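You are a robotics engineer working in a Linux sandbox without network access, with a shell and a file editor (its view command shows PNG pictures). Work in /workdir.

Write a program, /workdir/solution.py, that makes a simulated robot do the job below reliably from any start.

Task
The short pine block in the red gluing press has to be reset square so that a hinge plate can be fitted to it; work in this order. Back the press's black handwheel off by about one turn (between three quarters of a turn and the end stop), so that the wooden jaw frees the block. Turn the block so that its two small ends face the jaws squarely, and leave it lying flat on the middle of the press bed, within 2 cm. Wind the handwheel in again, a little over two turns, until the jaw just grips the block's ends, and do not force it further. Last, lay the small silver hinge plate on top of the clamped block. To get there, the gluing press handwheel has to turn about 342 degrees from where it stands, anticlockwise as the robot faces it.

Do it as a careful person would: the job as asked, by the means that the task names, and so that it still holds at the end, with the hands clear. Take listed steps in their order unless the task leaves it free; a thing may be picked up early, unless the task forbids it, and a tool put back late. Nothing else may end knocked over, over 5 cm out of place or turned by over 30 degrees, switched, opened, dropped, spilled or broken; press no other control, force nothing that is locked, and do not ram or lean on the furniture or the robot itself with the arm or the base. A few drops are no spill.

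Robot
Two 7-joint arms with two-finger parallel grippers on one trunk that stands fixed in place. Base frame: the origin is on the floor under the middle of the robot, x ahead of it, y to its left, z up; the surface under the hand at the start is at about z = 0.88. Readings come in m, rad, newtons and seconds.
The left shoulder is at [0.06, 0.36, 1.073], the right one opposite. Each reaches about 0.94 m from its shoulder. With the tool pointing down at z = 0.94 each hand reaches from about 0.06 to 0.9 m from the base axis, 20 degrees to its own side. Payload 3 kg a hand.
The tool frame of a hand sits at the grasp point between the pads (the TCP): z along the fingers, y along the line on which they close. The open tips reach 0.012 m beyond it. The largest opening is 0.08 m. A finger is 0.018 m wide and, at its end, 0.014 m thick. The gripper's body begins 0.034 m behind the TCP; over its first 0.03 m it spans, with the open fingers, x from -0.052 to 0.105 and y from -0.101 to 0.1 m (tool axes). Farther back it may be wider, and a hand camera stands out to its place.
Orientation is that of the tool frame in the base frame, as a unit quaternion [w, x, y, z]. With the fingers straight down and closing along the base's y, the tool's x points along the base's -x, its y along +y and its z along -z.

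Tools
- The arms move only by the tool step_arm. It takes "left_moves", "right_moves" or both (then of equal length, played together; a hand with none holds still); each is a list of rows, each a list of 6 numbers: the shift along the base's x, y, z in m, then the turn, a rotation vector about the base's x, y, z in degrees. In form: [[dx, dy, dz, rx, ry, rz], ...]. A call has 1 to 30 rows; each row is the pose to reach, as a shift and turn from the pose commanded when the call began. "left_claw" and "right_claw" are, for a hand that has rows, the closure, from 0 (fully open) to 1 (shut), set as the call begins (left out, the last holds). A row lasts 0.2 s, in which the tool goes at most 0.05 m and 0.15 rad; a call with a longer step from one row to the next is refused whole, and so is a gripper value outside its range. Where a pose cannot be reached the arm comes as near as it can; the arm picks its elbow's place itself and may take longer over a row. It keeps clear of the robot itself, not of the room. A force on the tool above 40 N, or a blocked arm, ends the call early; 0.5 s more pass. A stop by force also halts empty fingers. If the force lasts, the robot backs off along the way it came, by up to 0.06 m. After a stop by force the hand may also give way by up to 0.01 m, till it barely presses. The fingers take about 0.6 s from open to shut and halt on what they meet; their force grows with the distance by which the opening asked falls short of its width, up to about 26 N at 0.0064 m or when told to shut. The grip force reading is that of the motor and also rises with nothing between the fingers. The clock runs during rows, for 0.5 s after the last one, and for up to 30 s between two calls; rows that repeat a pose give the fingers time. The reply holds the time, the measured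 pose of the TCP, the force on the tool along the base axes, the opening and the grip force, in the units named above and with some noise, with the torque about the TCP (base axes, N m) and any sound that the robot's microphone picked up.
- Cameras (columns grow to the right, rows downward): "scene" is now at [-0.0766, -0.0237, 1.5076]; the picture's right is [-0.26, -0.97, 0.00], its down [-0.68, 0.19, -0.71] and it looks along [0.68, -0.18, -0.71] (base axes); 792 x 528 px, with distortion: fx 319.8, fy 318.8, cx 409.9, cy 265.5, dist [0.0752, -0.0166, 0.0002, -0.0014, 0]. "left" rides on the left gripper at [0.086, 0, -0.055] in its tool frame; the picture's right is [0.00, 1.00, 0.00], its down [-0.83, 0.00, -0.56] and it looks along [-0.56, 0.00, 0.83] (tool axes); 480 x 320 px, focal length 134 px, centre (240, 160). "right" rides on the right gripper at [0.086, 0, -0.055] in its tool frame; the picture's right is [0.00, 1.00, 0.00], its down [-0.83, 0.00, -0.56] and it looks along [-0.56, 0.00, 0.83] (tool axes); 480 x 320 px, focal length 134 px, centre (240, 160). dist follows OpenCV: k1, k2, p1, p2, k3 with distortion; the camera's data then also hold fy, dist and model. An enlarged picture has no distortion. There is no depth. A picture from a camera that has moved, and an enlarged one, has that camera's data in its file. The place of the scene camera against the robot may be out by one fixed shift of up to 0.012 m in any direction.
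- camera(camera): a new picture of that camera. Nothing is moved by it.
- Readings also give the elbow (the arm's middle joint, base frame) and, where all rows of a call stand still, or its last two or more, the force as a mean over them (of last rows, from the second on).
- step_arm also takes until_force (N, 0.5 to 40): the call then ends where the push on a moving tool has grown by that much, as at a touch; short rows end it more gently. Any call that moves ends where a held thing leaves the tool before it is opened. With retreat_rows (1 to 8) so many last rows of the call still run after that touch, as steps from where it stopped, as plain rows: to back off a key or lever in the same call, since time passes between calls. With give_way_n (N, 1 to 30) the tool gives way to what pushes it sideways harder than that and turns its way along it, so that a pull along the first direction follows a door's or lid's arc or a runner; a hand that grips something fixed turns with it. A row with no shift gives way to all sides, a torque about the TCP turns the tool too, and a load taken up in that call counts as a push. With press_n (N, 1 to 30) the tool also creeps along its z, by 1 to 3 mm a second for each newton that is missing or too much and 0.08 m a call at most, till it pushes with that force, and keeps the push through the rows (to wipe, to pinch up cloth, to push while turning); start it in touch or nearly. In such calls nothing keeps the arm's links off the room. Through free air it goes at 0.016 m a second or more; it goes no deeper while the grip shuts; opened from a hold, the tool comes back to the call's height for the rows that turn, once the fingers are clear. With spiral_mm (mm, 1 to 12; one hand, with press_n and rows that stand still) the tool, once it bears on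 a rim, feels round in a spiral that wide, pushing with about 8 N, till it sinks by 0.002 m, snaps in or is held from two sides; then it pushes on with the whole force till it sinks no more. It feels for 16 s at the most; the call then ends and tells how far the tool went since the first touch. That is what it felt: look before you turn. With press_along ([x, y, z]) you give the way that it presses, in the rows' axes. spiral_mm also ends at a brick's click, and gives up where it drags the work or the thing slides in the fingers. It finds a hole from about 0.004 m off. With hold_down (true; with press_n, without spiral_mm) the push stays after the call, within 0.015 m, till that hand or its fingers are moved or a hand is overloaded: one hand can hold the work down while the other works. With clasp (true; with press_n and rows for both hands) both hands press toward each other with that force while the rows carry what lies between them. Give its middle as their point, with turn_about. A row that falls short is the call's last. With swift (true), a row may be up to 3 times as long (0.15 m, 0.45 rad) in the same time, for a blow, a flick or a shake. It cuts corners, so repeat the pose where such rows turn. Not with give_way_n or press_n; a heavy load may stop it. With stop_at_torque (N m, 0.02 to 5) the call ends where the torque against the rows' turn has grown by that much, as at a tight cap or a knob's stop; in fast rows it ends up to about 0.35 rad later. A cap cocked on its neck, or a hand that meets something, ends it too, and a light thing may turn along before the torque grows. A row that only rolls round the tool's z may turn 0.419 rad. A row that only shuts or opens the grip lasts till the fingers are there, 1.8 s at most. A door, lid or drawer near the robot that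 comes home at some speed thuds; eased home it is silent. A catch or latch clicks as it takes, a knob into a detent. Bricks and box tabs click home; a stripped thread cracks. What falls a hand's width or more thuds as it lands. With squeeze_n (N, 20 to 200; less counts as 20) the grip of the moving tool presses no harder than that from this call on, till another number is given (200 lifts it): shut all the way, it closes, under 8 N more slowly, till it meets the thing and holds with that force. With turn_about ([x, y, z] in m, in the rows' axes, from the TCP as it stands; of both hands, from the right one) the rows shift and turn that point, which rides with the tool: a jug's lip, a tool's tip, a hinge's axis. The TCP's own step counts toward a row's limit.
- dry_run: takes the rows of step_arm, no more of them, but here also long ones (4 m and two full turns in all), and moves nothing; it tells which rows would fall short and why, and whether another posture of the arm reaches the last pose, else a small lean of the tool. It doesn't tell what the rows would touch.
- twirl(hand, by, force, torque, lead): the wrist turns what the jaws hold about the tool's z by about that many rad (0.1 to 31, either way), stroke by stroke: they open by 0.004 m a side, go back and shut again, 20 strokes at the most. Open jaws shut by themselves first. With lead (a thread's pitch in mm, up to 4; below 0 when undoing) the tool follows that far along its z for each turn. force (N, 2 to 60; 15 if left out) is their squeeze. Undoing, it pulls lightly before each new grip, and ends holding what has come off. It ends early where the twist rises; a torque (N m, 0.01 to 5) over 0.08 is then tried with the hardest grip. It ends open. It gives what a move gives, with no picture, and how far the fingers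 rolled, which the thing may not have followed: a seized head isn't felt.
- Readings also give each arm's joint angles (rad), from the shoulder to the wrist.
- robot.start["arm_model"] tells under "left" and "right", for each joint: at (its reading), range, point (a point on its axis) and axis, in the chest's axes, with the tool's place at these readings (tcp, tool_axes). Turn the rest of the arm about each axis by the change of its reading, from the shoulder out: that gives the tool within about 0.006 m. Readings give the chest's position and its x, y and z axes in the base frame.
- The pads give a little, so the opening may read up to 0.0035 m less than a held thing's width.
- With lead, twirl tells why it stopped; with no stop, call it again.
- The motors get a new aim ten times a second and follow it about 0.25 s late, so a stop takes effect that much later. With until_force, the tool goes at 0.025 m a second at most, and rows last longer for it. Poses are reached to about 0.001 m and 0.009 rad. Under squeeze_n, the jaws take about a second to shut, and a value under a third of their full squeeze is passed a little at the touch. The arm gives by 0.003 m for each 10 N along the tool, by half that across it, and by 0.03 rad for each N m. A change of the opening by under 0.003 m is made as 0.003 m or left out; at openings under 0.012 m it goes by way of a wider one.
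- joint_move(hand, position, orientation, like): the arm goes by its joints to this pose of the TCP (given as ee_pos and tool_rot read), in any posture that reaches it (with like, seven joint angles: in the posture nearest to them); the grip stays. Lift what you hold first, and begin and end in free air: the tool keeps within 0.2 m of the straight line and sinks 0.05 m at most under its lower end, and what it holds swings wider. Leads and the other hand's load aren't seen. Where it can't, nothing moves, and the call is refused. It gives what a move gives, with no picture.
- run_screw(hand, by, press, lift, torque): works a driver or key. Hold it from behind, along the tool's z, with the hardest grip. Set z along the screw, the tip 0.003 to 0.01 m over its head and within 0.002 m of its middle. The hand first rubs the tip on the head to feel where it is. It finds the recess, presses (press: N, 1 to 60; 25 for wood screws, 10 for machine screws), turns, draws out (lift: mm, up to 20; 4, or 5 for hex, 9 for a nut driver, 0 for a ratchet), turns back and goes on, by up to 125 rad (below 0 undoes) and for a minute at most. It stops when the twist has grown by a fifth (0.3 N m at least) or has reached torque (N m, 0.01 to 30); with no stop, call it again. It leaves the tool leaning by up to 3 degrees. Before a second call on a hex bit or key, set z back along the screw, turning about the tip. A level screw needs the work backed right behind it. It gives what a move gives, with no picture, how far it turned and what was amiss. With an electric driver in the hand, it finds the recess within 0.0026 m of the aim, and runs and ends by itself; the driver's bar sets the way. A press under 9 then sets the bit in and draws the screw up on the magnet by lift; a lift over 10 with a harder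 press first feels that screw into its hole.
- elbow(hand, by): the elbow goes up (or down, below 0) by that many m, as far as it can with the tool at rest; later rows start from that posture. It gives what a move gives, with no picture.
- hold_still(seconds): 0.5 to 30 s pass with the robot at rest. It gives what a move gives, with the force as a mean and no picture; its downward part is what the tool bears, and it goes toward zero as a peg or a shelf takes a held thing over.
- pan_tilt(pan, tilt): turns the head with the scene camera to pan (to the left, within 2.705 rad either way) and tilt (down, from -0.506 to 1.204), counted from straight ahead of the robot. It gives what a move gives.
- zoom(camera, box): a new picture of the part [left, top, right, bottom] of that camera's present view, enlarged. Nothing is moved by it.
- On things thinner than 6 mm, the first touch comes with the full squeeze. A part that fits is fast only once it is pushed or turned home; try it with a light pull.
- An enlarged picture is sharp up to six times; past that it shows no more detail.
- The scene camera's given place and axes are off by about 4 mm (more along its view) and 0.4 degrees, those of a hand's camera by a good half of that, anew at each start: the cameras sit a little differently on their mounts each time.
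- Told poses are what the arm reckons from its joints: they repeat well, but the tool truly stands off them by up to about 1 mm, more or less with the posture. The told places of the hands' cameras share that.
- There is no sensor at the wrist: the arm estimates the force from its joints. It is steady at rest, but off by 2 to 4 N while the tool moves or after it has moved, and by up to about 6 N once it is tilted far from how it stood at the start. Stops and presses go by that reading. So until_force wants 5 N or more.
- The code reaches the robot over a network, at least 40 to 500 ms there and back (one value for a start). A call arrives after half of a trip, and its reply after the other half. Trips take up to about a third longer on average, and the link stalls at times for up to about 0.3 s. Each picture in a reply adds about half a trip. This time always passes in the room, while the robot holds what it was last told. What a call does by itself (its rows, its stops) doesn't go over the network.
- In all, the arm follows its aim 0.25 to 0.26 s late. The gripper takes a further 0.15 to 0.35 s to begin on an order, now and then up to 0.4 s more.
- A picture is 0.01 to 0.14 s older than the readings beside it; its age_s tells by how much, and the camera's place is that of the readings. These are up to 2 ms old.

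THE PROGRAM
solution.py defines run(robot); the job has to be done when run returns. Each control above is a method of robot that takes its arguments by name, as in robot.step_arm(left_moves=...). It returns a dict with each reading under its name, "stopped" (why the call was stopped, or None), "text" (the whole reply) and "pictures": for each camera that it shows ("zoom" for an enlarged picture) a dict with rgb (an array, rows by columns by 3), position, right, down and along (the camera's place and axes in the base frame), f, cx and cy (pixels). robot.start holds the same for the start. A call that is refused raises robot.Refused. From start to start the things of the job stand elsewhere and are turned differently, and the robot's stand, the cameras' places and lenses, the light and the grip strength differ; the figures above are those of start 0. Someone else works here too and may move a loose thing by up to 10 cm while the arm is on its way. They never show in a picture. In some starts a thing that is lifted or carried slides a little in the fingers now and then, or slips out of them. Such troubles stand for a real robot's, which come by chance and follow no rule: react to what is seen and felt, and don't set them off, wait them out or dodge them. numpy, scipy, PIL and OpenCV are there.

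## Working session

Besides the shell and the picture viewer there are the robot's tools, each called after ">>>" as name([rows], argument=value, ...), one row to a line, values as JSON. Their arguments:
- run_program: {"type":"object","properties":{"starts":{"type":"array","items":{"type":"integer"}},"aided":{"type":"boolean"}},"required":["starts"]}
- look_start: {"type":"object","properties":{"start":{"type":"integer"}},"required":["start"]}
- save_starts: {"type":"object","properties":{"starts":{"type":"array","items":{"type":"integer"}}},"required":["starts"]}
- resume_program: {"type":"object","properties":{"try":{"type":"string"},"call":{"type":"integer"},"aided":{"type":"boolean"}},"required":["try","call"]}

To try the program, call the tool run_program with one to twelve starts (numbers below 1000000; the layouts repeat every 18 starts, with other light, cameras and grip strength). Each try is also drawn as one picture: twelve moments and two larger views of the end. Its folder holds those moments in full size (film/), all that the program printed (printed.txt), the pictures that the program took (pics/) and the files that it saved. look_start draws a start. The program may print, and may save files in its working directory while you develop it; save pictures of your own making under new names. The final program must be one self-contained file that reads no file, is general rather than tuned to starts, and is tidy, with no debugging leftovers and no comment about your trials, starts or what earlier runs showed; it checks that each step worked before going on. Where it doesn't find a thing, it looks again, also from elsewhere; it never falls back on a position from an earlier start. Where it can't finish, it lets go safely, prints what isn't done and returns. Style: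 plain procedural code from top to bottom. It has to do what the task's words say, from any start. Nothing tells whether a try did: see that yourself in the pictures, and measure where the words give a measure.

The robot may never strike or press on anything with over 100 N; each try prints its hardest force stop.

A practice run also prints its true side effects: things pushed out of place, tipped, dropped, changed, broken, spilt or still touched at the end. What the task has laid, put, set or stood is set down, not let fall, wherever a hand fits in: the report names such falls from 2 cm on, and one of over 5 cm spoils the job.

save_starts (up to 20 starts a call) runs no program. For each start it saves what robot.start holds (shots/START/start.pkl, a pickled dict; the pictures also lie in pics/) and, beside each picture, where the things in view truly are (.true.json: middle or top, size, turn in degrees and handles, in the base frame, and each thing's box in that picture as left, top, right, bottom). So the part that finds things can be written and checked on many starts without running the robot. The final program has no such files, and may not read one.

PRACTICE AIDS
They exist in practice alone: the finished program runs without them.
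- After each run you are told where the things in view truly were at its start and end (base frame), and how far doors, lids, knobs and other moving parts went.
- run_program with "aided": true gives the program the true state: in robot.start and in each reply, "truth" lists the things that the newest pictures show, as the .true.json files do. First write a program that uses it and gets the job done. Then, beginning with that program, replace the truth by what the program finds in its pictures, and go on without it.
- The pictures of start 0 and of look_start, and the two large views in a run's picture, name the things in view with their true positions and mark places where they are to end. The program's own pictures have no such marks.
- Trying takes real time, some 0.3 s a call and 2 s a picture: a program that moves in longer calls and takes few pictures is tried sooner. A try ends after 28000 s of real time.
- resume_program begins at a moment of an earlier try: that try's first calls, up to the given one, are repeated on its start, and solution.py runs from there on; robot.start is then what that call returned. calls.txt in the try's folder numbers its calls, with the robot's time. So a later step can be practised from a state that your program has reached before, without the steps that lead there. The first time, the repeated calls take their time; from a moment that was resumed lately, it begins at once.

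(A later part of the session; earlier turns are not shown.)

```bash
cd /workdir && cp solution.py v/sol_1.py && wc solution.py && cat solution.py
```

```text
  776  4610 36763 solution.py
"""Resets the pine block square in the gluing press and lays the hinge plate on it.

The left hand does the work and looks with its own camera; the right arm keeps out of its way.
Once the press is found, all places are in its frame: the origin on the bench under the middle of
the bed, x along the screw toward the fixed jaw, z up. Lengths are in m. A pose is (x, y, z, yaw),
a part is (x0, x1, y0, y1, z0, z1), and a box is a part's middle, size and yaw where it stands.
Angles of the handwheel are in degrees, clockwise from the top as the robot faces it.
"""
import itertools

import cv2
import numpy as np
from numpy.linalg import norm
from scipy.optimize import least_squares
from scipy.spatial.transform import Rotation

# The press.
BENCH_HEIGHT = 0.88
BED = 0.02
BLOCK_TOP = 0.052
PIVOT = np.array([-0.2825, 0.0, 0.07])
CRANK = 0.045
JAW_PER_DEGREE = 0.01 / 360
JAW_AT_GRIP = 0.025
BACK_OFF = 342

# Things to look for: their parts, their tint against the bench (log red/green, log green/blue) and how far it
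# may stray, the fineness of the search, and the yaws tried.
# A grip is (x, y, height of the finger tips, yaw, leeway in yaw, cost), with angles in degrees.
PRESS = dict(name="press", tint=(0.6, -0.12), stray=0.35, cell=0.005, yaws=range(-30, 31, 3),
             parts=[(-0.142, 0.127, -0.0845, 0.0845, 0, 0.018), (-0.142, -0.114, -0.039, 0.039, BED, 0.074),
                    (0.0585, 0.0965, -0.0695, 0.0695, BED, 0.082)])
JAW = dict(name="jaw", tint=(0, 0.02), stray=0.15, cell=0.0015, yaws=[0],
           parts=[(-0.0775, -0.058, -0.0645, 0.0645, BED, 0.061)])
CORK = dict(name="cork block", tint=(0.16, 0.11), stray=0.12, cell=0.003, yaws=range(-90, 90, 5),
            parts=[(-0.056, 0.056, -0.033, 0.033, 0, 0.032)])
BLOCK = dict(name="block", tint=(0, 0.02), stray=0.15, cell=0.002, yaws=range(-90, 90, 5), sure=0.65,
             parts=[(-0.045, 0.045, -0.022, 0.022, 0, 0.032)], grips=[(0, 0, 0.0225, 0, 0, 0)], spare=0.02)
PLATE = dict(name="hinge plate", tint=(-0.17, -0.2), stray=0.19, cell=0.0015, yaws=range(-180, 180, 8), sure=0.42,
             parts=[(-0.021, 0.021, -0.0075, 0.0075, 0, 0.01), (-0.0125, 0.0065, -0.025, 0.025, 0, 0.003)],
             grips=[(0, 0, 0.001, 90, 45, 0), (-0.003, 0, 0.001, 0, 45, 8), (0, 0, 0.0045, 0, 20, 12),
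                    (-0.014, 0, 0.0045, 0, 20, 25), (0.014, 0, 0.0045, 0, 20, 25),
                    (-0.003, -0.021, 0.001, 90, 10, 40), (-0.003, 0.021, 0.001, 90, 10, 40)], spare=0.011)

# What is fixed to the bench round the press: first what things can lie on, then the rest.
SUPPORTS = [(-0.2625, 0.35, -0.9, 0.9, -0.04, 0), (-0.1425, 0.1275, -0.085, 0.085, 0, BED)]
FIXTURES = [
    (-0.143, -0.112, -0.04, 0.04, 0, 0.078), (0.0575, 0.0975, -0.07, 0.07, 0, 0.084),  # nut, fixed jaw
    (-0.28, -0.07, -0.007, 0.007, 0.063, 0.077), (-0.36, -0.275, -0.058, 0.058, 0.012, 0.128),  # screw, wheel
    (-0.102, -0.084, -0.08, 0.08, 0, 0.026), (0.104, 0.122, -0.08, 0.08, 0, 0.026),  # bolts
    (0.163, 0.35, -0.1, 0.5, 0.18, 0.7), (0.143, 0.18, 0.018, 0.045, 0.117, 0.143),  # compressor: panel, relief pull
    (0.146, 0.2, 0.228, 0.285, 0.045, 0.065),  # drain valve
    (0.155, 0.3, 0.227, 0.253, 0, 0.008), (0.18, 0.3, 0.225, 0.255, 0, 0.06),  # left foot
    (0.155, 0.3, 0.0, 0.06, 0, 0.008), (0.18, 0.3, 0.0, 0.06, 0, 0.06),  # right foot
    (-0.163, 0.103, 0.302, 0.64, 0, 0.01), (-0.134, 0.07, 0.33, 0.61, 0, 0.087),  # lidded box
    (-0.1, -0.085, 0.332, 0.346, 0, 0.104), (0.03, 0.18, -0.46, -0.3, 0, 0.12),  # its screw, glue pot
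    (-0.02, 0.19, -0.135, -0.09, 0, 0.015), (-0.022, 0.0, -0.7, -0.11, 0, 0.018),  # air pipe
    (0.16, 0.2, -0.11, -0.07, 0, 0.2)]
TANK_AXIS, TANK_RADIUS = (0.2425, 0.117), 0.073

# The hand in the tool frame: body, rear box, camera and wrist; and one finger, from its pad outward.
HAND = [(-0.023, 0.023, -0.102, 0.102, -0.11, -0.034), (-0.052, -0.02, -0.017, 0.017, -0.085, -0.044),
        (0.02, 0.105, -0.015, 0.015, -0.095, -0.052), (-0.047, 0.047, -0.027, 0.027, -0.28, -0.1),
        (-0.027, 0.027, -0.047, 0.047, -0.28, -0.1), (-0.025, 0.025, -0.1, -0.04, -0.15, -0.11)]
FINGER = [(-0.009, 0.009, 0, 0.014, -0.012, 0.012), (-0.012, 0.012, 0.008, 0.027, -0.034, -0.018)]
WRIST_RANGE = np.radians([-215, 60])
DOWN_POSTURE = [0.3, -0.5, 0.2, 2.3, 0.1, 1.4, 0.45]
CRANK_POSTURE = [1.0, 0.4, 0.6, 2.4, -1.6, 1.7, -0.4]
PARKED_POSTURE = [-1.7, -0.1, 1.1, 2.0, 0.0, 1.3, -0.5]
CRUISE = 0.18
HOVER = 0.08

# Viewpoints: the tool's place and yaw, and the middle and reach of the area searched from there.
PRESS_VIEWS = [((-0.02, 0.02, 0.18), -90, (0, 0), (0.15, 0.1)), ((-0.01, 0, 0.2), 0, (-0.02, 0), (0.13, 0.14)),
               ((-0.02, 0, 0.2), -180, (0, 0), (0.13, 0.14))]
LEFT_VIEWS = [((-0.04, 0.17, 0.24), -90, (-0.03, 0.2), (0.24, 0.13)), ((0.02, 0.2, 0.22), 0, (0.05, 0.22), (0.17, 0.16))]
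OTHER_VIEWS = [((-0.09, -0.08, 0.18), -90, (-0.06, -0.16), (0.21, 0.12)), ((-0.15, 0.16, 0.22), 0, (-0.15, 0.2), (0.13, 0.2)),
               ((-0.15, -0.08, 0.2), 0, (-0.12, -0.12), (0.15, 0.2))]
WIDE, CLOSE, HUB = [90, 0, 390, 200], [165, 90, 315, 190], [120, 70, 360, 230]


# Geometry

def spin(yaw):
    c, s = np.cos(yaw), np.sin(yaw)
    return np.array([[c, -s, 0], [s, c, 0], [0, 0, 1]])


def wrapped(angle, period):
    return (angle + period / 2) % period - period / 2


def placed(parts, pose=(0, 0, 0, 0)):
    """The boxes of these parts at a pose."""
    parts = np.reshape(parts, (-1, 3, 2))
    middles = parts.mean(2) @ spin(pose[3]).T + pose[:3]
    return np.c_[middles, parts[..., 1] - parts[..., 0], np.full(len(parts), pose[3])]


def edge_marks(boxes, spacing):
    """Marks along the edges of boxes: the box's number, the place in it (-0.5 to 0.5) and the edge's axis."""
    marks = []
    for (number, box), axis in itertools.product(enumerate(boxes), range(3)):
        steps = np.linspace(-0.5, 0.5, 2 + int(box[3 + axis] / spacing))
        for mark in itertools.product(steps, (-0.5, 0.5), (-0.5, 0.5)):
            marks.append([number, *(mark[i - axis] for i in range(3)), *(i == axis for i in range(3))])
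    return np.array(marks, float)


def edge_points(boxes, marks):
    """Where the marks lie, and the direction of the edge at each."""
    box = boxes[marks[:, 0].astype(int)]
    turn = Rotation.from_rotvec(box[:, 6:] * [0, 0, 1])
    return box[:, :3] + turn.apply(marks[:, 1:4] * box[:, 3:6]), turn.apply(marks[:, 4:])


def outline(boxes, spacing):
    return edge_points(boxes, edge_marks(boxes, spacing))[0]


def distance(points, boxes):
    """How far each point is from the nearest box."""
    beyond = [np.maximum(abs((points - box[:3]) @ spin(box[6])) - box[3:6] / 2, 0) for box in boxes]
    return norm(beyond, axis=-1).min(0)


def hidden(eye, points, boxes):
    """Which points have a box between them and the eye."""
    blocked = np.zeros(len(points), bool)
    for box in boxes:
        start, way = (eye - box[:3]) @ spin(box[6]), (points - eye) @ spin(box[6]) + 1e-12
        half = box[3:6] / 2 - 0.0004
        near, far = (-half - start) / way, (half - start) / way
        enter, leave = np.minimum(near, far).max(1), np.maximum(near, far).min(1)
        blocked |= (enter < leave) & (enter < 1) & (leave > 0)
    return blocked


def loose_boxes(job, things, without):
    known = [t for t in things if t is not without and t["name"] in job["poses"]]
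    return np.concatenate([np.zeros((0, 7))] + [placed(t["parts"], job["poses"][t["name"]]) for t in known])


def surroundings(job, thing):
    """The boxes of all that is known to stand round a thing."""
    return np.r_[placed(SUPPORTS + FIXTURES), loose_boxes(job, (JAW, BLOCK, CORK), thing)]


# Moving

def downward(yaw, tilt=0.0):
    """The tool pointing down; with a tilt, the hand leans toward its camera."""
    return Rotation.from_euler("ZY", [yaw, np.pi - tilt])


def forward(roll):
    """The tool pointing along the screw, its camera rolled by so many degrees clockwise from the top."""
    return Rotation.from_euler("YZ", [90, roll - 180], degrees=True)


def wrist_yaw(yaw):
    return wrapped(yaw - WRIST_RANGE.mean(), 2 * np.pi) + WRIST_RANGE.mean()


def tool_pose(job):
    reading, site = job["reading"], job["site"]
    back = Rotation.from_matrix(spin(-site[3]))
    turn = Rotation.from_quat(np.roll(reading["left_tool_rot"], -1))
    return back.apply(reading["left_ee_pos"] - site[:3]), back * turn


def between(waypoints, stride, swing=0.13):
    """Poses (place, turn) in short steps from the first waypoint through the others."""
    poses = []
    for (start, facing), (place, turn) in zip(waypoints, waypoints[1:]):
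        shift, twist = place - start, (turn * facing.inv()).as_rotvec()
        count = 1 + int(max(norm(shift) / stride, norm(twist) / swing))
        poses += [(start + shift * k, Rotation.from_rotvec(twist * k) * facing) for k in np.linspace(0, 1, count + 1)[1:]]
    return poses


def move(job, waypoints, stride=0.04, **limits):
    """Takes the tool through the waypoints and tells whether it got to the last."""
    poses, to_base = between([tool_pose(job)] + waypoints, stride), spin(job["site"][3])
    for first in range(0, len(poses), 28):
        start, facing = tool_pose(job)
        rows = [[*to_base @ (place - start), *to_base @ (turn * facing.inv()).as_rotvec(degrees=True)]
                for place, turn in poses[first:first + 28]]
        job["reading"] = job["robot"].step_arm(left_moves=np.array(rows + rows[-1:] * 2).tolist(), **limits)
        place, turn = tool_pose(job)
        aim, aimed_turn = poses[first:first + 28][-1]
        if job["reading"]["stopped"] or norm(place - aim) > 0.005 or (turn * aimed_turn.inv()).magnitude() > 0.07:
            return False
    return True


def set_gap(job, gap):
    """Drives the fingers to an opening and returns the one that they reach."""
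    job["reading"] = job["robot"].step_arm(left_moves=[[0.0] * 6] * 4, left_claw=float(1 - min(gap / 0.08, 1)))
    return job["reading"]["left_finger_gap"]


def swing_arm(job, hand, places, turn, posture):
    """Changes an arm's posture, at the first of these places to which it finds a way."""
    to_base = Rotation.from_matrix(spin(job["site"][3]))
    for place in places:
        try:
            job["reading"] = job["robot"].joint_move(
                hand=hand, position=(to_base.apply(place) + job["site"][:3]).tolist(),
                orientation=np.roll((to_base * turn).as_quat(), 1).tolist(), like=posture)
        except job["robot"].Refused:
            continue
        if not job["reading"]["stopped"]:
            return
    raise RuntimeError(f"the {hand} arm found no way to its posture")


def travel(job, place, yaw, tilt=0.0):
    """Goes to a place with the tool down: up, over and down, turning only well away from the compressor."""
    start, facing = tool_pose(job)
    across = facing.apply([0, 1, 0])
    halfway = downward((wrist_yaw(np.arctan2(-across[0], across[1])) + yaw) / 2)
    turn = downward(yaw, tilt)
    up, over = (np.maximum(p, [-1, -1, CRUISE]) for p in (start, place))
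    first, last = (np.minimum(p, [0, 1, 1]) for p in (up, over))
    return move(job, [(up, facing), (first, facing), ((first + last) / 2, halfway), (last, turn), (over, turn),
                      (np.array(place), turn)])


def feel_to(job, place, turn):
    """Moves slowly to a place, or till the tool touches something twice over; returns the way left."""
    for _ in range(3):
        before = tool_pose(job)[0]
        if move(job, [(place, turn)], until_force=8) or norm(tool_pose(job)[0] - before) < 0.002 < norm(before - place):
            break
    return norm(tool_pose(job)[0] - place)


def draw_back(job, by):
    place, turn = tool_pose(job)
    return move(job, [(place - turn.apply([0, 0, by]), turn)], stride=0.02)


# Seeing

def reframe(pic, site, trim):
    """A picture with its camera in the frame of a site, corrected by a shift and turn in the camera's own axes."""
    axes = np.stack([pic["right"], pic["down"], pic["along"]], 1)
    position = (pic["position"] + axes @ trim[:3] - site[:3]) @ spin(site[3])
    right, down, along = (axes @ Rotation.from_rotvec(trim[3:]).as_matrix()).T @ spin(site[3])
    return dict(pic, position=position, right=right, down=down, along=along)


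def zoom(job, camera, box):
    return job["robot"].zoom(camera=camera, box=box)["pictures"]["zoom"]


def look(job, box):
    return reframe(zoom(job, "left", box), job["site"], job["trim"])


def project(pic, points):
    """The pixel (column, row) of each point, and the m per pixel there."""
    offsets = points - pic["position"]
    scale = np.maximum(offsets @ pic["along"], 1e-3) / pic["f"]
    pixels = np.stack([offsets @ pic["right"], offsets @ pic["down"]], -1) / scale[..., None]
    return pixels + [pic["cx"] - 0.5, pic["cy"] - 0.5], scale


def in_view(pic, points):
    pixels = project(pic, points)[0]
    return ((pixels > 2) & (pixels < np.array(pic["rgb"].shape[1::-1]) - 6)).all(-1)


def sample(image, pixels):
    return cv2.remap(image, pixels.astype(np.float32), None, cv2.INTER_LINEAR, borderMode=cv2.BORDER_REPLICATE)


def smoothed(pic):
    return cv2.GaussianBlur(pic["rgb"].astype(np.float32), (0, 0), 1.0)


def contrast_image(pic):
    """The picture with exposure and cast divided out, and colour weighed above brightness."""
    image = smoothed(pic)
    image /= np.median(image, (0, 1)) + 1
    return 2 * image - 1.2 * image.mean(2, keepdims=True)


def tint_image(pic):
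    return -np.diff(np.log(smoothed(pic) + 12), axis=2)


def main_tint(pic):
    return np.median(tint_image(pic), (0, 1))


def search(pic, thing, bench_tint, level, low, high, others=()):
    """The pose at this level, between low and high in x and y, where the top faces fit best; with its score."""
    cell = thing["cell"]
    rim = int(1.3 * np.abs(thing["parts"]).max() / cell) + 3
    xs, ys = (np.arange(a - rim * cell, b + rim * cell, cell) for a, b in zip(low, high))
    grid = np.stack(np.meshgrid(xs, ys, [level]), -1)[:, :, 0]
    patch = np.stack(np.meshgrid(*[np.arange(-rim, rim + 1) * cell] * 2), -1)
    yaws = np.radians(thing["yaws"])
    contrast = contrast_image(pic)
    alike = np.exp(-(norm(tint_image(pic) - bench_tint - thing["tint"], axis=2) / thing["stray"]) ** 2)
    scores = np.zeros((len(yaws), len(ys), len(xs)))
    for box in placed(thing["parts"]):
        face = grid + [0, 0, box[2] + box[5] / 2]
        pixels, seen = project(pic, face)[0], in_view(pic, face)
        slope = np.stack(np.gradient(cv2.GaussianBlur(sample(contrast, pixels), (0, 0), 0.8), axis=(1, 0)), -1)
        filling = seen * sample(alike, pixels)
        for score, yaw in zip(scores, yaws):
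            axes = spin(yaw)[:2, :2]
            beyond = (abs(patch @ axes - box[:2]) - box[3:5] / 2) / cell
            inside = 1.0 * (beyond.max(-1) < 0)
            sides = np.maximum(1 - abs(beyond), 0) * (beyond[..., ::-1] < 0)
            edges = seen[..., None] * np.tanh(norm(np.tensordot(slope, axes, 1), axis=2) / 0.08)
< truncated lines 322-455 >
...site[[0, 1, 3]], job["trim"]], np.array([0.02, 0.02, 0.1] + [0.002] * 3 + [0.004] * 3),
                       (0.012, 0.009, 0.006, 0.004, 0.003, 0.002, 0.0015, 0.0015), 0.005, np.zeros((0, 7)))
    job["site"], job["trim"] = np.insert(values[:3], 2, site[2]), values[3:]
    print("site", job["site"].round(4), job["trim"].round(4))  # DEV


# Working the handwheel: the fingers cage the crank handle loosely and roll with it

def handle_place(angle, depth=-0.058):
    return PIVOT + [depth, -CRANK * np.sin(np.radians(angle)), CRANK * np.cos(np.radians(angle))]


def wrist_roll(angle):
    """The roll that keeps the pads across the handle's path and the wrist in its range; it jumps twice a turn."""
    phase = (angle + 100) % 360 - 100
    return min(phase, 35) if phase < 45 else max(phase - 180, -120)


def roll_to(job, place, roll):
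    camera_side = tool_pose(job)[1].apply([1, 0, 0])
    halfway = (np.degrees(np.arctan2(-camera_side[1], camera_side[2])) + roll) / 2
    if not move(job, [(place, forward(halfway)), (place, forward(roll))]):
        raise RuntimeError("the hand can't get round the crank handle")


def see_handle(job):
    """The angle at which the red handle stands before the black wheel."""
    angles = np.arange(0, 360, 2)
    points = np.array([[handle_place(angle, depth) for depth in (-0.012, -0.03, -0.05)] for angle in angles])
    for side in (0, 0.03, -0.03):
        move(job, [(PIVOT + [-0.092, side, 0.01], forward(0))])
        pic = look(job, HUB)
        red = sample(tint_image(pic) - job["tint"], project(pic, points)[0])[..., 0].min(1) > 0.4
        if 5 < red.sum() < 30:
            return np.angle(np.exp(1j * np.radians(angles[red])).sum(), deg=True)
    raise RuntimeError("the crank handle is not to be seen")


def take_handle(job):
    travel(job, PIVOT + [0.1, 0.22, 0.25], 0)
    swing_arm(job, "left", PIVOT + [[-0.055, 0.07, 0.17], [-0.03, 0.12, 0.2]], forward(0), CRANK_POSTURE)
    set_gap(job, 0.05)
    move(job, [(PIVOT + [-0.092, 0.03, 0.09], forward(0))])
    job["angle"] = angle = see_handle(job)
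    print("handle", angle)  # DEV
    roll_to(job, handle_place(angle, -0.092), wrist_roll(angle))
    if feel_to(job, handle_place(angle), forward(wrist_roll(angle))) > 0.005:
        raise RuntimeError("the fingers don't get past the crank handle")
    set_gap(job, 0.027)
    job["roll"] = wrist_roll(angle)


def leave_handle(job):
    set_gap(job, 0.05)
    draw_back(job, 0.034)
    roll_to(job, tool_pose(job)[0], 0)
    move(job, [(PIVOT + [-0.092, 0.03, 0.09], forward(0)), (PIVOT + [-0.055, 0.07, 0.17], forward(0))])
    swing_arm(job, "left", PIVOT + [[0.1, 0.22, 0.25], [0.13, 0.3, 0.25]], downward(0), DOWN_POSTURE)


def crank(job, by):
    """Turns the wheel clockwise by so many degrees, and tells whether it went without a rise in force."""
    goal = job["angle"] + by
    while abs(goal - job["angle"]) > 0.1:
        stroke = np.clip(goal - job["angle"], -42, 42)
        angles = job["angle"] + np.linspace(0, stroke, 2 + int(abs(stroke) / 6.5))[1:]
        roll = wrist_roll(angles[0])
        if abs(roll - job["roll"]) > 90:
            set_gap(job, 0.05)
            roll_to(job, handle_place(job["angle"]), roll)
            set_gap(job, 0.027)
        angles = [angle for angle in angles if abs(wrist_roll(angle) - roll) < 90]
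        went = move(job, [(handle_place(angle), forward(wrist_roll(angle))) for angle in angles], until_force=20)
        job["angle"], job["roll"] = angles[-1], wrist_roll(angles[-1])
        if not went:
            _, y, z = tool_pose(job)[0] - PIVOT
            job["angle"] += wrapped(np.degrees(np.arctan2(-y, z)) - job["angle"], 360)
            print("crank stop", job["angle"], job["reading"]["stopped"])  # DEV
            return False
    return True


def crank_till_grip(job):
    """Winds in by small steps and stops as soon as the push on the handle rises over what friction takes."""
    pushes = []
    for _ in range(45):
        if not crank(job, 3):
            break
        along = spin(job["site"][3]) @ (handle_place(job["angle"] + 90) - handle_place(job["angle"] - 90)) / (2 * CRANK)
        pushes.append(abs(along @ job["reading"].get("left_mean force", job["reading"]["left_ft_force"])))
        if len(pushes) > 3 and pushes[-1] > min(np.median(pushes[-7:-1]) + 4, 20):
            print("grip at", job["angle"], np.round(pushes, 1).tolist())  # DEV
            return True
    print("no grip", job["angle"], np.round(pushes, 1).tolist())  # DEV
    return False


# Picking up and setting down

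def room_gauge(job, thing):
    """A function that tells the least room round the hand at some tool poses, for an opening of the fingers."""
    boxes = surroundings(job, thing)
    corners, body, finger = outline(boxes, 1), outline(placed(HAND), 0.006), outline(placed(FINGER), 0.006)

    def room(poses, gap, level):
        least, pad = 0.005, finger + [0, gap / 2, 0]
        for place, turn in poses:
            fingers = np.maximum(turn.apply(np.r_[pad, pad * [1, -1, 1]]) + place, [-1, -1, level + 0.005])
            points = np.r_[fingers, turn.apply(body) + place]
            least = min(least, distance(points, boxes).min(), norm(points[:, ::2] - TANK_AXIS, axis=1).min() - TANK_RADIUS,
                        distance(turn.inv().apply(corners - place), placed(HAND)).min())
            if least <= 0:
                break
        return least

    return room


def plan_grip(job, thing, pose, failed_yaws):
    """The plainest grip that leaves the hand room and the camera a view: its place, yaw, tilt and opening."""
    options = []
    for x, y, height, turned, leeway, cost in thing["grips"]:
        for flip, skew, tilt in itertools.product((0, 180), range(-leeway, leeway + 1, 5), range(-30, 31, 10)):
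            yaw = wrist_yaw(pose[3] + np.radians(turned + flip + skew))
            tried = sum(abs(yaw - failed) < 0.3 for failed in failed_yaws)
            if WRIST_RANGE[0] <= yaw <= WRIST_RANGE[1]:
                total = cost + min(abs(skew), 20) + abs(tilt) + abs(yaw) + 30 * tried
                options.append((total, x, y, height, yaw, np.radians(tilt)))
    room, shape = room_gauge(job, thing), outline(placed(thing["parts"], pose), 0.002)
    best_total, best = np.inf, None
    for total, x, y, height, yaw, tilt in sorted(options):
        if total >= best_total:
            break
        turn = downward(yaw, tilt)
        place = pose[:3] + spin(pose[3]) @ [x, y, height + 0.012 * np.cos(tilt) + 0.009 * abs(np.sin(tilt))]
        reached = (shape[shape[:, 2] > pose[2] + height] - place) @ spin(yaw)
        gap = 2 * abs(reached[abs(reached[:, 0]) < 0.013, 1]).max(initial=0.022 * (thing is BLOCK)) + thing["spare"]
        way_in = [(place - turn.apply([0, 0, back]), turn) for back in (0, 0.02, 0.05, HOVER)]
        least = room(way_in + [(np.r_[way_in[-1][0][:2], CRUISE], turn)], gap, pose[2])
        eye = place + turn.apply([0.086, 0, -0.055 - HOVER])
        total += 12000 * (0.005 - least) + 50 * hidden(eye, pose[None, :3] + [0, 0, 0.005], surroundings(job, thing))[0]
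        if least > 0.001 and total < best_total:
            best_total, best = total, (place, yaw, tilt, gap)
    if best is None:
        raise RuntimeError(f"there is no room for the hand round the {thing['name']}")
    print("  grip", round(best_total), best[0].round(4), np.degrees(best[1:3]).round(), round(best[3], 3))  # DEV
    return best


def pick_up(job, thing, pose, failed_yaws):
    """Grips a thing after a close look; returns its pose and the grip, or None with the hand free again."""
    for _ in range(3):
        place, yaw, tilt, gap = plan_grip(job, thing, pose, failed_yaws)
        turn = downward(yaw, tilt)
        if not travel(job, place - turn.apply([0, 0, HOVER]), yaw, tilt):
            break
        set_gap(job, gap)
        seen = locate(job, look(job, CLOSE), thing, pose[:2], (0.025, 0.025))
        if seen is None:
            break
        change, pose = seen - pose, seen
        if norm(change[:3]) > 0.003 or abs(wrapped(change[3], np.pi)) > 0.1:
            continue
        place = place + change[:3]
        if (move(job, [(place - turn.apply([0, 0, 0.035]), turn)], stride=0.015) and feel_to(job, place, turn) < 0.003
                and 0.012 < set_gap(job, 0) < gap - 0.003):
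            print("  holds", job["reading"]["left_finger_gap"], (tool_pose(job)[0] - place).round(4))  # DEV
            return pose, place, yaw, tilt, gap
        print("  missed", job["reading"]["left_finger_gap"], (tool_pose(job)[0] - place).round(4))  # DEV
        set_gap(job, gap)
        draw_back(job, HOVER)
        break
    failed_yaws.append(yaw)
    return None


def holds_something(job):
    return job["reading"]["left_finger_gap"] > 0.01 and job["reading"]["left_grasp_force"] > 10


def set_down(job, lowest, gap):
    """Lowers what the hand holds till it bears, no lower than the given height of the tool, and lets go of it."""
    if holds_something(job):
        place, turn = tool_pose(job)
        left = feel_to(job, np.r_[place[:2], min(lowest, place[2])], turn)
        print("  set down", round(left, 4), job["reading"]["left_finger_gap"], job["reading"]["left_ft_force"])  # DEV
    set_gap(job, max(gap, job["reading"]["left_finger_gap"] + 0.008))
    draw_back(job, HOVER)


def carry(job, route, lowest, gap):
    arrived = move(job, route, stride=0.02)
    print("  carried", arrived, job["reading"]["stopped"], job["reading"]["left_finger_gap"])  # DEV
    set_down(job, lowest if arrived else 0, gap)


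# The steps of the job

def back_off(job):
    """Winds the jaw back by the turn that the job gives, counted from where it stood at first."""
    jaw = measure_jaw(job)
    goal = job.setdefault("open jaw", jaw - BACK_OFF * JAW_PER_DEGREE)
    for _ in range(3):
        take_handle(job)
        crank(job, (goal - jaw) / JAW_PER_DEGREE - 5)
        leave_handle(job)
        jaw = measure_jaw(job)
        if abs(jaw - goal) < 45 * JAW_PER_DEGREE:
            return
    raise RuntimeError("the jaw didn't go back as far as it should")


def lies_square(pose):
    return abs(pose[2] - BED) < 0.005 and abs(pose[1]) < 0.008 and abs(wrapped(pose[3], np.pi)) < np.radians(3)


def square_block(job):
    failed_yaws = []
    for _ in range(8):
        pose = find(job, BLOCK, (0, 0))
        if lies_square(pose) and abs(pose[0]) < 0.015:
            return
        held = pick_up(job, BLOCK, pose, failed_yaws)
        if held:
            pose, place, yaw, tilt, gap = held
            rest = place[2] - pose[2] + BED
            height = rest + (0.003 if pose[2] > BED / 2 else 0.07)
            square = downward(yaw - wrapped(pose[3], np.pi), tilt)
            carry(job, [(np.r_[place[:2], height], downward(yaw, tilt)), (np.array([0, 0, height]), square)], rest - 0.001, gap)
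    raise RuntimeError("the block doesn't lie square on the middle of the bed")


def wind_in(job):
    """Closes the jaw on the block; tells whether it then grips the block's ends."""
    for _ in range(3):
        free_turn = (JAW_AT_GRIP - measure_jaw(job)) / JAW_PER_DEGREE
        take_handle(job)
        if not crank(job, free_turn - 60):
            crank(job, -40)
        felt = crank_till_grip(job)
        leave_handle(job)
        closed = measure_jaw(job) > JAW_AT_GRIP - 0.0012
        if not lies_square(find(job, BLOCK, (0, 0))):
            return False
        if felt and closed:
            return True
    return False


def plate_route(job, pose, place, yaw, tilt, gap, goal):
    """A low way for the gripped plate: out beside the press, and in between the jaws to above the goal."""
    room, turn, hold = room_gauge(job, PLATE), downward(yaw, tilt), place - pose[:3]
    side, above = np.copysign(1, pose[1]), BLOCK_TOP + 0.006
    lane = side * np.clip(abs(pose[1]), 0.125, 0.2)
    yaws = sorted(np.radians(range(-210, 61, 15)), key=lambda end: abs(np.sin(end)) + 0.05 * abs(end - yaw))
    for height, end in itertools.product((0.045 if abs(pose[1]) > 0.1 else above, 0.1), yaws):
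        lifted = place - turn.apply([0, 0, max(height - pose[2], 0.006) / np.cos(tilt)])
        last, offset = downward(end, tilt), spin(end - yaw) @ hold
        route = [(lifted, turn), (np.array([lifted[0], side * max(abs(lifted[1]), 0.125), lifted[2]]), turn),
                 (np.array([goal[0], lane, lifted[2]]), turn), (offset + [goal[0], lane, height], downward((yaw + end) / 2, tilt)),
                 (offset + [goal[0], lane, height], last), (offset + [goal[0], side * 0.09, height], last),
                 (offset + [goal[0], side * 0.07, max(height, above)], last), (offset + [*goal[:2], max(height, above)], last)]
        if room([(offset + goal, last)] + between(route, 0.025, 0.25), gap, BLOCK_TOP) > 0.003:
            print("  route", height, np.degrees(end).round())  # DEV
            return route
    return None


def lay_plate(job):
    goal = np.r_[job["poses"]["block"][:2], BLOCK_TOP]
    near, failed_yaws = LEFT_VIEWS[0][2], []
    for _ in range(12):
        pose = find(job, PLATE, near)
        if (abs(pose[:3] - goal) < [0.02, 0.01, 0.003]).all():
            return
        near = pose[:2]
        held = pick_up(job, PLATE, pose, failed_yaws)
        if held:
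            pose, place, yaw, _, gap = held
            route = plate_route(job, *held, goal)
            if route is None:
                failed_yaws.append(yaw)
                set_down(job, place[2], gap)
                continue
            carry(job, route, place[2] - pose[2] + BLOCK_TOP - 0.001, gap)
            near = goal[:2]
    raise RuntimeError("the hinge plate doesn't lie on the block")


def let_go(job):
    """Frees the hand after a failure: off the crank, or down with what it holds, and away."""
    try:
        if tool_pose(job)[1].apply([0, 0, 1])[2] > -0.5:
            set_gap(job, 0.05)
            draw_back(job, 0.034)
        else:
            set_down(job, 0, 0.05)
    except job["robot"].Refused as refusal:
        print("The hand could not draw back:", refusal)


def run(robot):
    job = dict(robot=robot, reading=robot.start, site=np.array([0, 0, BENCH_HEIGHT, 0]), trim=np.zeros(6), poses={})
    steps = ["back the handwheel off", "set the block square", "wind the handwheel in", "lay the hinge plate on the block"]
    done = 0
    try:
        find_press(job)
        for _ in range(3):
            done = 0
            back_off(job)
            done = 1
            square_block(job)
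            done = 2
            if wind_in(job):
                break
        else:
            raise RuntimeError("the jaw doesn't grip the block's ends")
        done = 3
        lay_plate(job)
        travel(job, (-0.1, 0.2, 0.25), 0)
        print("Done: the block is clamped square, with the hinge plate on it.")
    except (RuntimeError, robot.Refused) as trouble:
        let_go(job)
        print(f"Not done: {'; '.join(steps[done:])}. Reason: {trouble}.")
```

```bash
cd /workdir && ls runs | tail -5 && cat data.py dev.py
```

```text
011_start5
011_start6
011_start7
011_start8
011_start9
from dev import load, montage, glob, json
from solution import *
import solution as S
np.set_printoptions(precision=2,suppress=True,linewidth=200)
def truth(s):
    T={}
    for c in ['scene','left','right']:
        for t in json.load(open(f'shots/{s%18}/pics/000_{c}.true.json'))['things']: T.setdefault(t['name'],t)
    bx,by=T['gluing press bed']['top'][:2]
    site=np.array([round((bx-.0125)/.05)*.05+.0125,by,.88,0])
    T.setdefault('cork sanding block',{'centre':{1:[.44,.092,.896],9:[.465,.15,.896]}.get(s%18),'yaw':8})
    P={k:np.r_[np.array(T[n]['centre'][:2])-site[:2],z,np.radians(T[n]['yaw'])] for k,n,z in (('block','pine offcut',.02),('plate','hinge plate',0),('cork','cork sanding block',0))}
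    return site,P
STARTS=[0,1,3,4,5,6,7,8,9,11,13,15]
def pics(s,run='011'):
    return [load(f) for f in sorted(glob.glob(f'runs/{run}_start{s}/pics/*zoom.png'))]
def draw(p,B,screens=np.zeros((0,7)),k=1.0,im=None,col=(0,255,0)):
    P,_=edge_points(B,edge_marks(B,0.004));ok=in_view(p,P)&~hidden(p['position'],P,np.r_[B,screens])
    if im is None: im=cv2.resize(p['rgb'],None,fx=k,fy=k)
    for u,v in (project(p,P[ok])[0]+.5)*k-.5: cv2.circle(im,(int(round(u)),int(round(v))),1,col,-1)
    return im
import numpy as np, json, cv2, pickle, glob
from PIL import Image
def load(path):
    p=json.load(open(path.replace('.png','.json')))
    p={k:(np.array(v) if isinstance(v,list) else v) for k,v in p.items()}
    p['rgb']=np.array(Image.open(path).convert('RGB'))
    return p
def ray(p,u,v):
    return p['along']+p['right']*(u-p['cx'])/p['f']+p['down']*(v-p['cy'])/p['f']
def on(p,u,v,ax,val):
    d=ray(p,u,v); t=(val-p['position'][ax])/d[ax]
    return p['position']+t*d
def proj(p,P):
    d=np.asarray(P,float)-p['position']
    z=d@p['along']
    return np.stack([p['cx']+p['f']*(d@p['right'])/z,p['cy']+p['f']*(d@p['down'])/z],-1)
def tri(obs):
    A=np.zeros((3,3));b=np.zeros(3)
    for p,u,v in obs:
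        d=ray(p,u,v);d/=np.linalg.norm(d);M=np.eye(3)-np.outer(d,d);A+=M;b+=M@p['position']
    return np.linalg.solve(A,b)
def montage(ims,cols,out,scale=1):
    h=max(i.shape[0] for i in ims);w=max(i.shape[1] for i in ims)
    rows=(len(ims)+cols-1)//cols
    W=np.zeros((rows*h,cols*w,3),np.uint8)
    for k,i in enumerate(ims): W[k//cols*h:k//cols*h+i.shape[0],k%cols*w:k%cols*w+i.shape[1]]=i
    if scale!=1: W=cv2.resize(W,None,fx=scale,fy=scale,interpolation=cv2.INTER_AREA)
    Image.fromarray(W).save(out)
```

```bash
cd /workdir && sed -n 318,460p solution.py
```

```text
            sides = np.maximum(1 - abs(beyond), 0) * (beyond[..., ::-1] < 0)
            edges = seen[..., None] * np.tanh(norm(np.tensordot(slope, axes, 1), axis=2) / 0.08)
            rimmed = sum(cv2.filter2D(edges[..., i], -1, sides[..., i]) for i in (0, 1)) / sides.sum()
            score += rimmed * cv2.filter2D(filling, -1, inside / inside.sum()) / len(thing["parts"])
    if len(others):
        scores *= distance(grid + [0, 0, 0.007], others) > 0.004
    scores, grid = scores[:, rim:-rim, rim:-rim], grid[rim:-rim, rim:-rim]
    best = np.unravel_index(scores.argmax(), scores.shape)
    return scores[best], np.r_[grid[best[1:]], yaws[best[0]]]


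def find_edges(pic, image, points, ways, reach):
    """The strongest edge near each point: its pixel, and its normal weighed by strength and in m per pixel."""
    pixels, scale = project(pic, points)
    tangent = project(pic, points + 0.001 * ways)[0] - pixels
    normal = (tangent[:, ::-1] * [-1, 1] / (norm(tangent, axis=1, keepdims=True) + 1e-9))[:, None]
    steps = np.linspace(-1, 1, 33)
    line = pixels[:, None] + (np.maximum(reach / scale, 1.5)[:, None] * steps)[..., None] * normal
    slope = norm(sample(image, line + normal) - sample(image, line - normal), axis=2)
    peaks = np.zeros_like(slope)
    peaks[:, 1:-1] = slope[:, 1:-1] * (slope[:, 1:-1] >= np.maximum(slope[:, :-2], slope[:, 2:]))
    best = np.arange(len(points)), (peaks * np.exp(-steps ** 2)).argmax(1)
    return line[best], normal[:, 0] * (scale * np.minimum(peaks[best] / 0.3, 1))[:, None]


def fit_edges(model, guess, spread, reaches, spacing, screens):
    """The values for which the edges of the boxes lie on those in the pictures; model(values) gives both."""
    values = guess
    pics, boxes = model(values)
    images, marks = [contrast_image(pic) for pic in pics], edge_marks(boxes, spacing)

    def misfit(trial):
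        trial_pics, trial_boxes = model(trial)
        trial_points = edge_points(trial_boxes, marks)[0]
        offsets = [((project(trial_pics[i], trial_points[mask])[0] - pixels) * normals).sum(1) / 0.0007
                   for i, mask, pixels, normals in found]
        return np.concatenate(offsets + [(trial - guess) / spread])

    for reach in reaches:
        pics, boxes = model(values)
        points, ways = edge_points(boxes, marks)
        found = []
        for number, (pic, image) in enumerate(zip(pics, images)):
            seen = in_view(pic, points) & ~hidden(pic["position"], points, np.r_[boxes, screens])
            if seen.any():
                found.append((number, seen, *find_edges(pic, image, points[seen], ways[seen], reach)))
        values = least_squares(misfit, values, loss="cauchy", x_scale=spread, max_nfev=8).x
    return values


def refine(job, pic, thing, pose):
    """Fits a thing's edges from a rough pose, and remembers the result."""
    screens = np.r_[placed(PRESS["parts"]), loose_boxes(job, (JAW, BLOCK, CORK), thing)]
    x, y, yaw = fit_edges(lambda v: ([pic], placed(thing["parts"], (v[0], v[1], pose[2], v[2]))), pose[[0, 1, 3]],
                          np.array([0.005, 0.005, 0.15]), (0.003, 0.002, 0.0015), 0.002, screens)
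    job["poses"][thing["name"]] = np.array([x, y, pose[2], yaw])
    return job["poses"][thing["name"]]


def locate(job, pic, thing, middle, reach):
    """The pose of a loose thing in this area of a picture, on whatever it may lie; None if it isn't there."""
    finds = [(thing.get("sure", 0.6), None)]
    bearers = (BLOCK, CORK) if thing is PLATE else ()
    for support in np.r_[placed(SUPPORTS), loose_boxes(job, bearers, thing)]:
        half = abs(spin(support[6])) @ support[3:6] / 2
        low = np.maximum(np.subtract(middle, reach), (support[:3] - half)[:2])
        high = np.minimum(np.add(middle, reach), (support[:3] + half)[:2])
        if (high > low + 0.01).all():
            finds.append(search(pic, thing, job["tint"], support[2] + half[2], low, high, surroundings(job, thing)))
    pose = max(finds, key=lambda find: find[0])[1]
    print("  locate", thing["name"], [round(f[0], 2) for f in finds[1:]], None if pose is None else pose.round(4))  # DEV
    return None if pose is None else refine(job, pic, thing, pose)


def find(job, thing, near):
    """Looks for a thing from one viewpoint after the other, beginning with those nearest to where it should be."""
    views = PRESS_VIEWS + LEFT_VIEWS + OTHER_VIEWS
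    for place, yaw, middle, reach in sorted(views, key=lambda view: (abs(np.subtract(near, view[2])) > view[3]).any()):
        travel(job, place, np.radians(yaw))
        pic = look(job, WIDE)
        if thing is PLATE:
            locate(job, pic, CORK, middle, reach)
        pose = locate(job, pic, thing, middle, reach)
        if pose is not None:
            return pose
    raise RuntimeError(f"the {thing['name']} is nowhere to be seen")


def measure_jaw(job):
    """How far the wooden jaw is wound in from its end stop."""
    for place, yaw, _, _ in PRESS_VIEWS:
        travel(job, place, np.radians(yaw))
        pic = look(job, WIDE)
        score, pose = search(pic, JAW, job["tint"], 0, (-0.003, -0.003), (0.033, 0.003))
        if score > 0.6:
            print("  jaw", round(score, 2), refine(job, pic, JAW, pose).round(4))  # DEV
            return refine(job, pic, JAW, pose)[0]
    raise RuntimeError("the wooden jaw is not to be seen")


# Step 0: where the press stands

def shifted_site(site, pose):
    return site + np.r_[spin(site[3]) @ pose[:3], pose[3]]


def find_press(job):
    """Finds the press with the scene camera, then fits its place and the hand camera's mounting together."""
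    swing_arm(job, "right", [(0.42, -0.6, 0.37), (0.48, -0.5, 0.35)], downward(0), PARKED_POSTURE)
    move(job, [(np.array([0.42, 0.35, 0.32]), downward(0))])
    for pan in (-0.1, 0.35, -0.55):
        job["robot"].pan_tilt(pan=pan, tilt=0.8)
        pic = reframe(zoom(job, "scene", [198, 132, 594, 396]), job["site"], np.zeros(6))
        middle = 0.6 * spin(pan)[:2, 0]
        score, pose = search(pic, PRESS, main_tint(pic), 0, middle - 0.3, middle + 0.3)
        if score > 0.5:
            break
    else:
        raise RuntimeError("the press is nowhere to be seen")
    job["site"] = shifted_site(job["site"], pose)

    shots = []
    for place, yaw, _, _ in LEFT_VIEWS[::-1] + PRESS_VIEWS[::-1]:
        travel(job, place, np.radians(yaw))
        shots.append(zoom(job, "left", WIDE))
    job["tint"] = main_tint(shots[1])
    score, pose = max((search(reframe(shot, job["site"], job["trim"]), PRESS, job["tint"], 0, (-0.04, -0.04), (0.04, 0.04))
                       for shot in shots[2:]), key=lambda find: find[0])
    if score < 0.35:
        raise RuntimeError("the hand camera doesn't show the press where the scene camera did")
    site = shifted_site(job["site"], pose)

    def model(values):
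        return [reframe(shot, np.insert(values[:3], 2, site[2]), values[3:]) for shot in shots], placed(PRESS["parts"])

    values = fit_edges(model, np.r_[site[[0, 1, 3]], job["trim"]], np.array([0.02, 0.02, 0.1] + [0.002] * 3 + [0.004] * 3),
                       (0.012, 0.009, 0.006, 0.004, 0.003, 0.002, 0.0015, 0.0015), 0.005, np.zeros((0, 7)))
    job["site"], job["trim"] = np.insert(values[:3], 2, site[2]), values[3:]
    print("site", job["site"].round(4), job["trim"].round(4))  # DEV


# Working the handwheel: the fingers cage the crank handle loosely and roll with it
```

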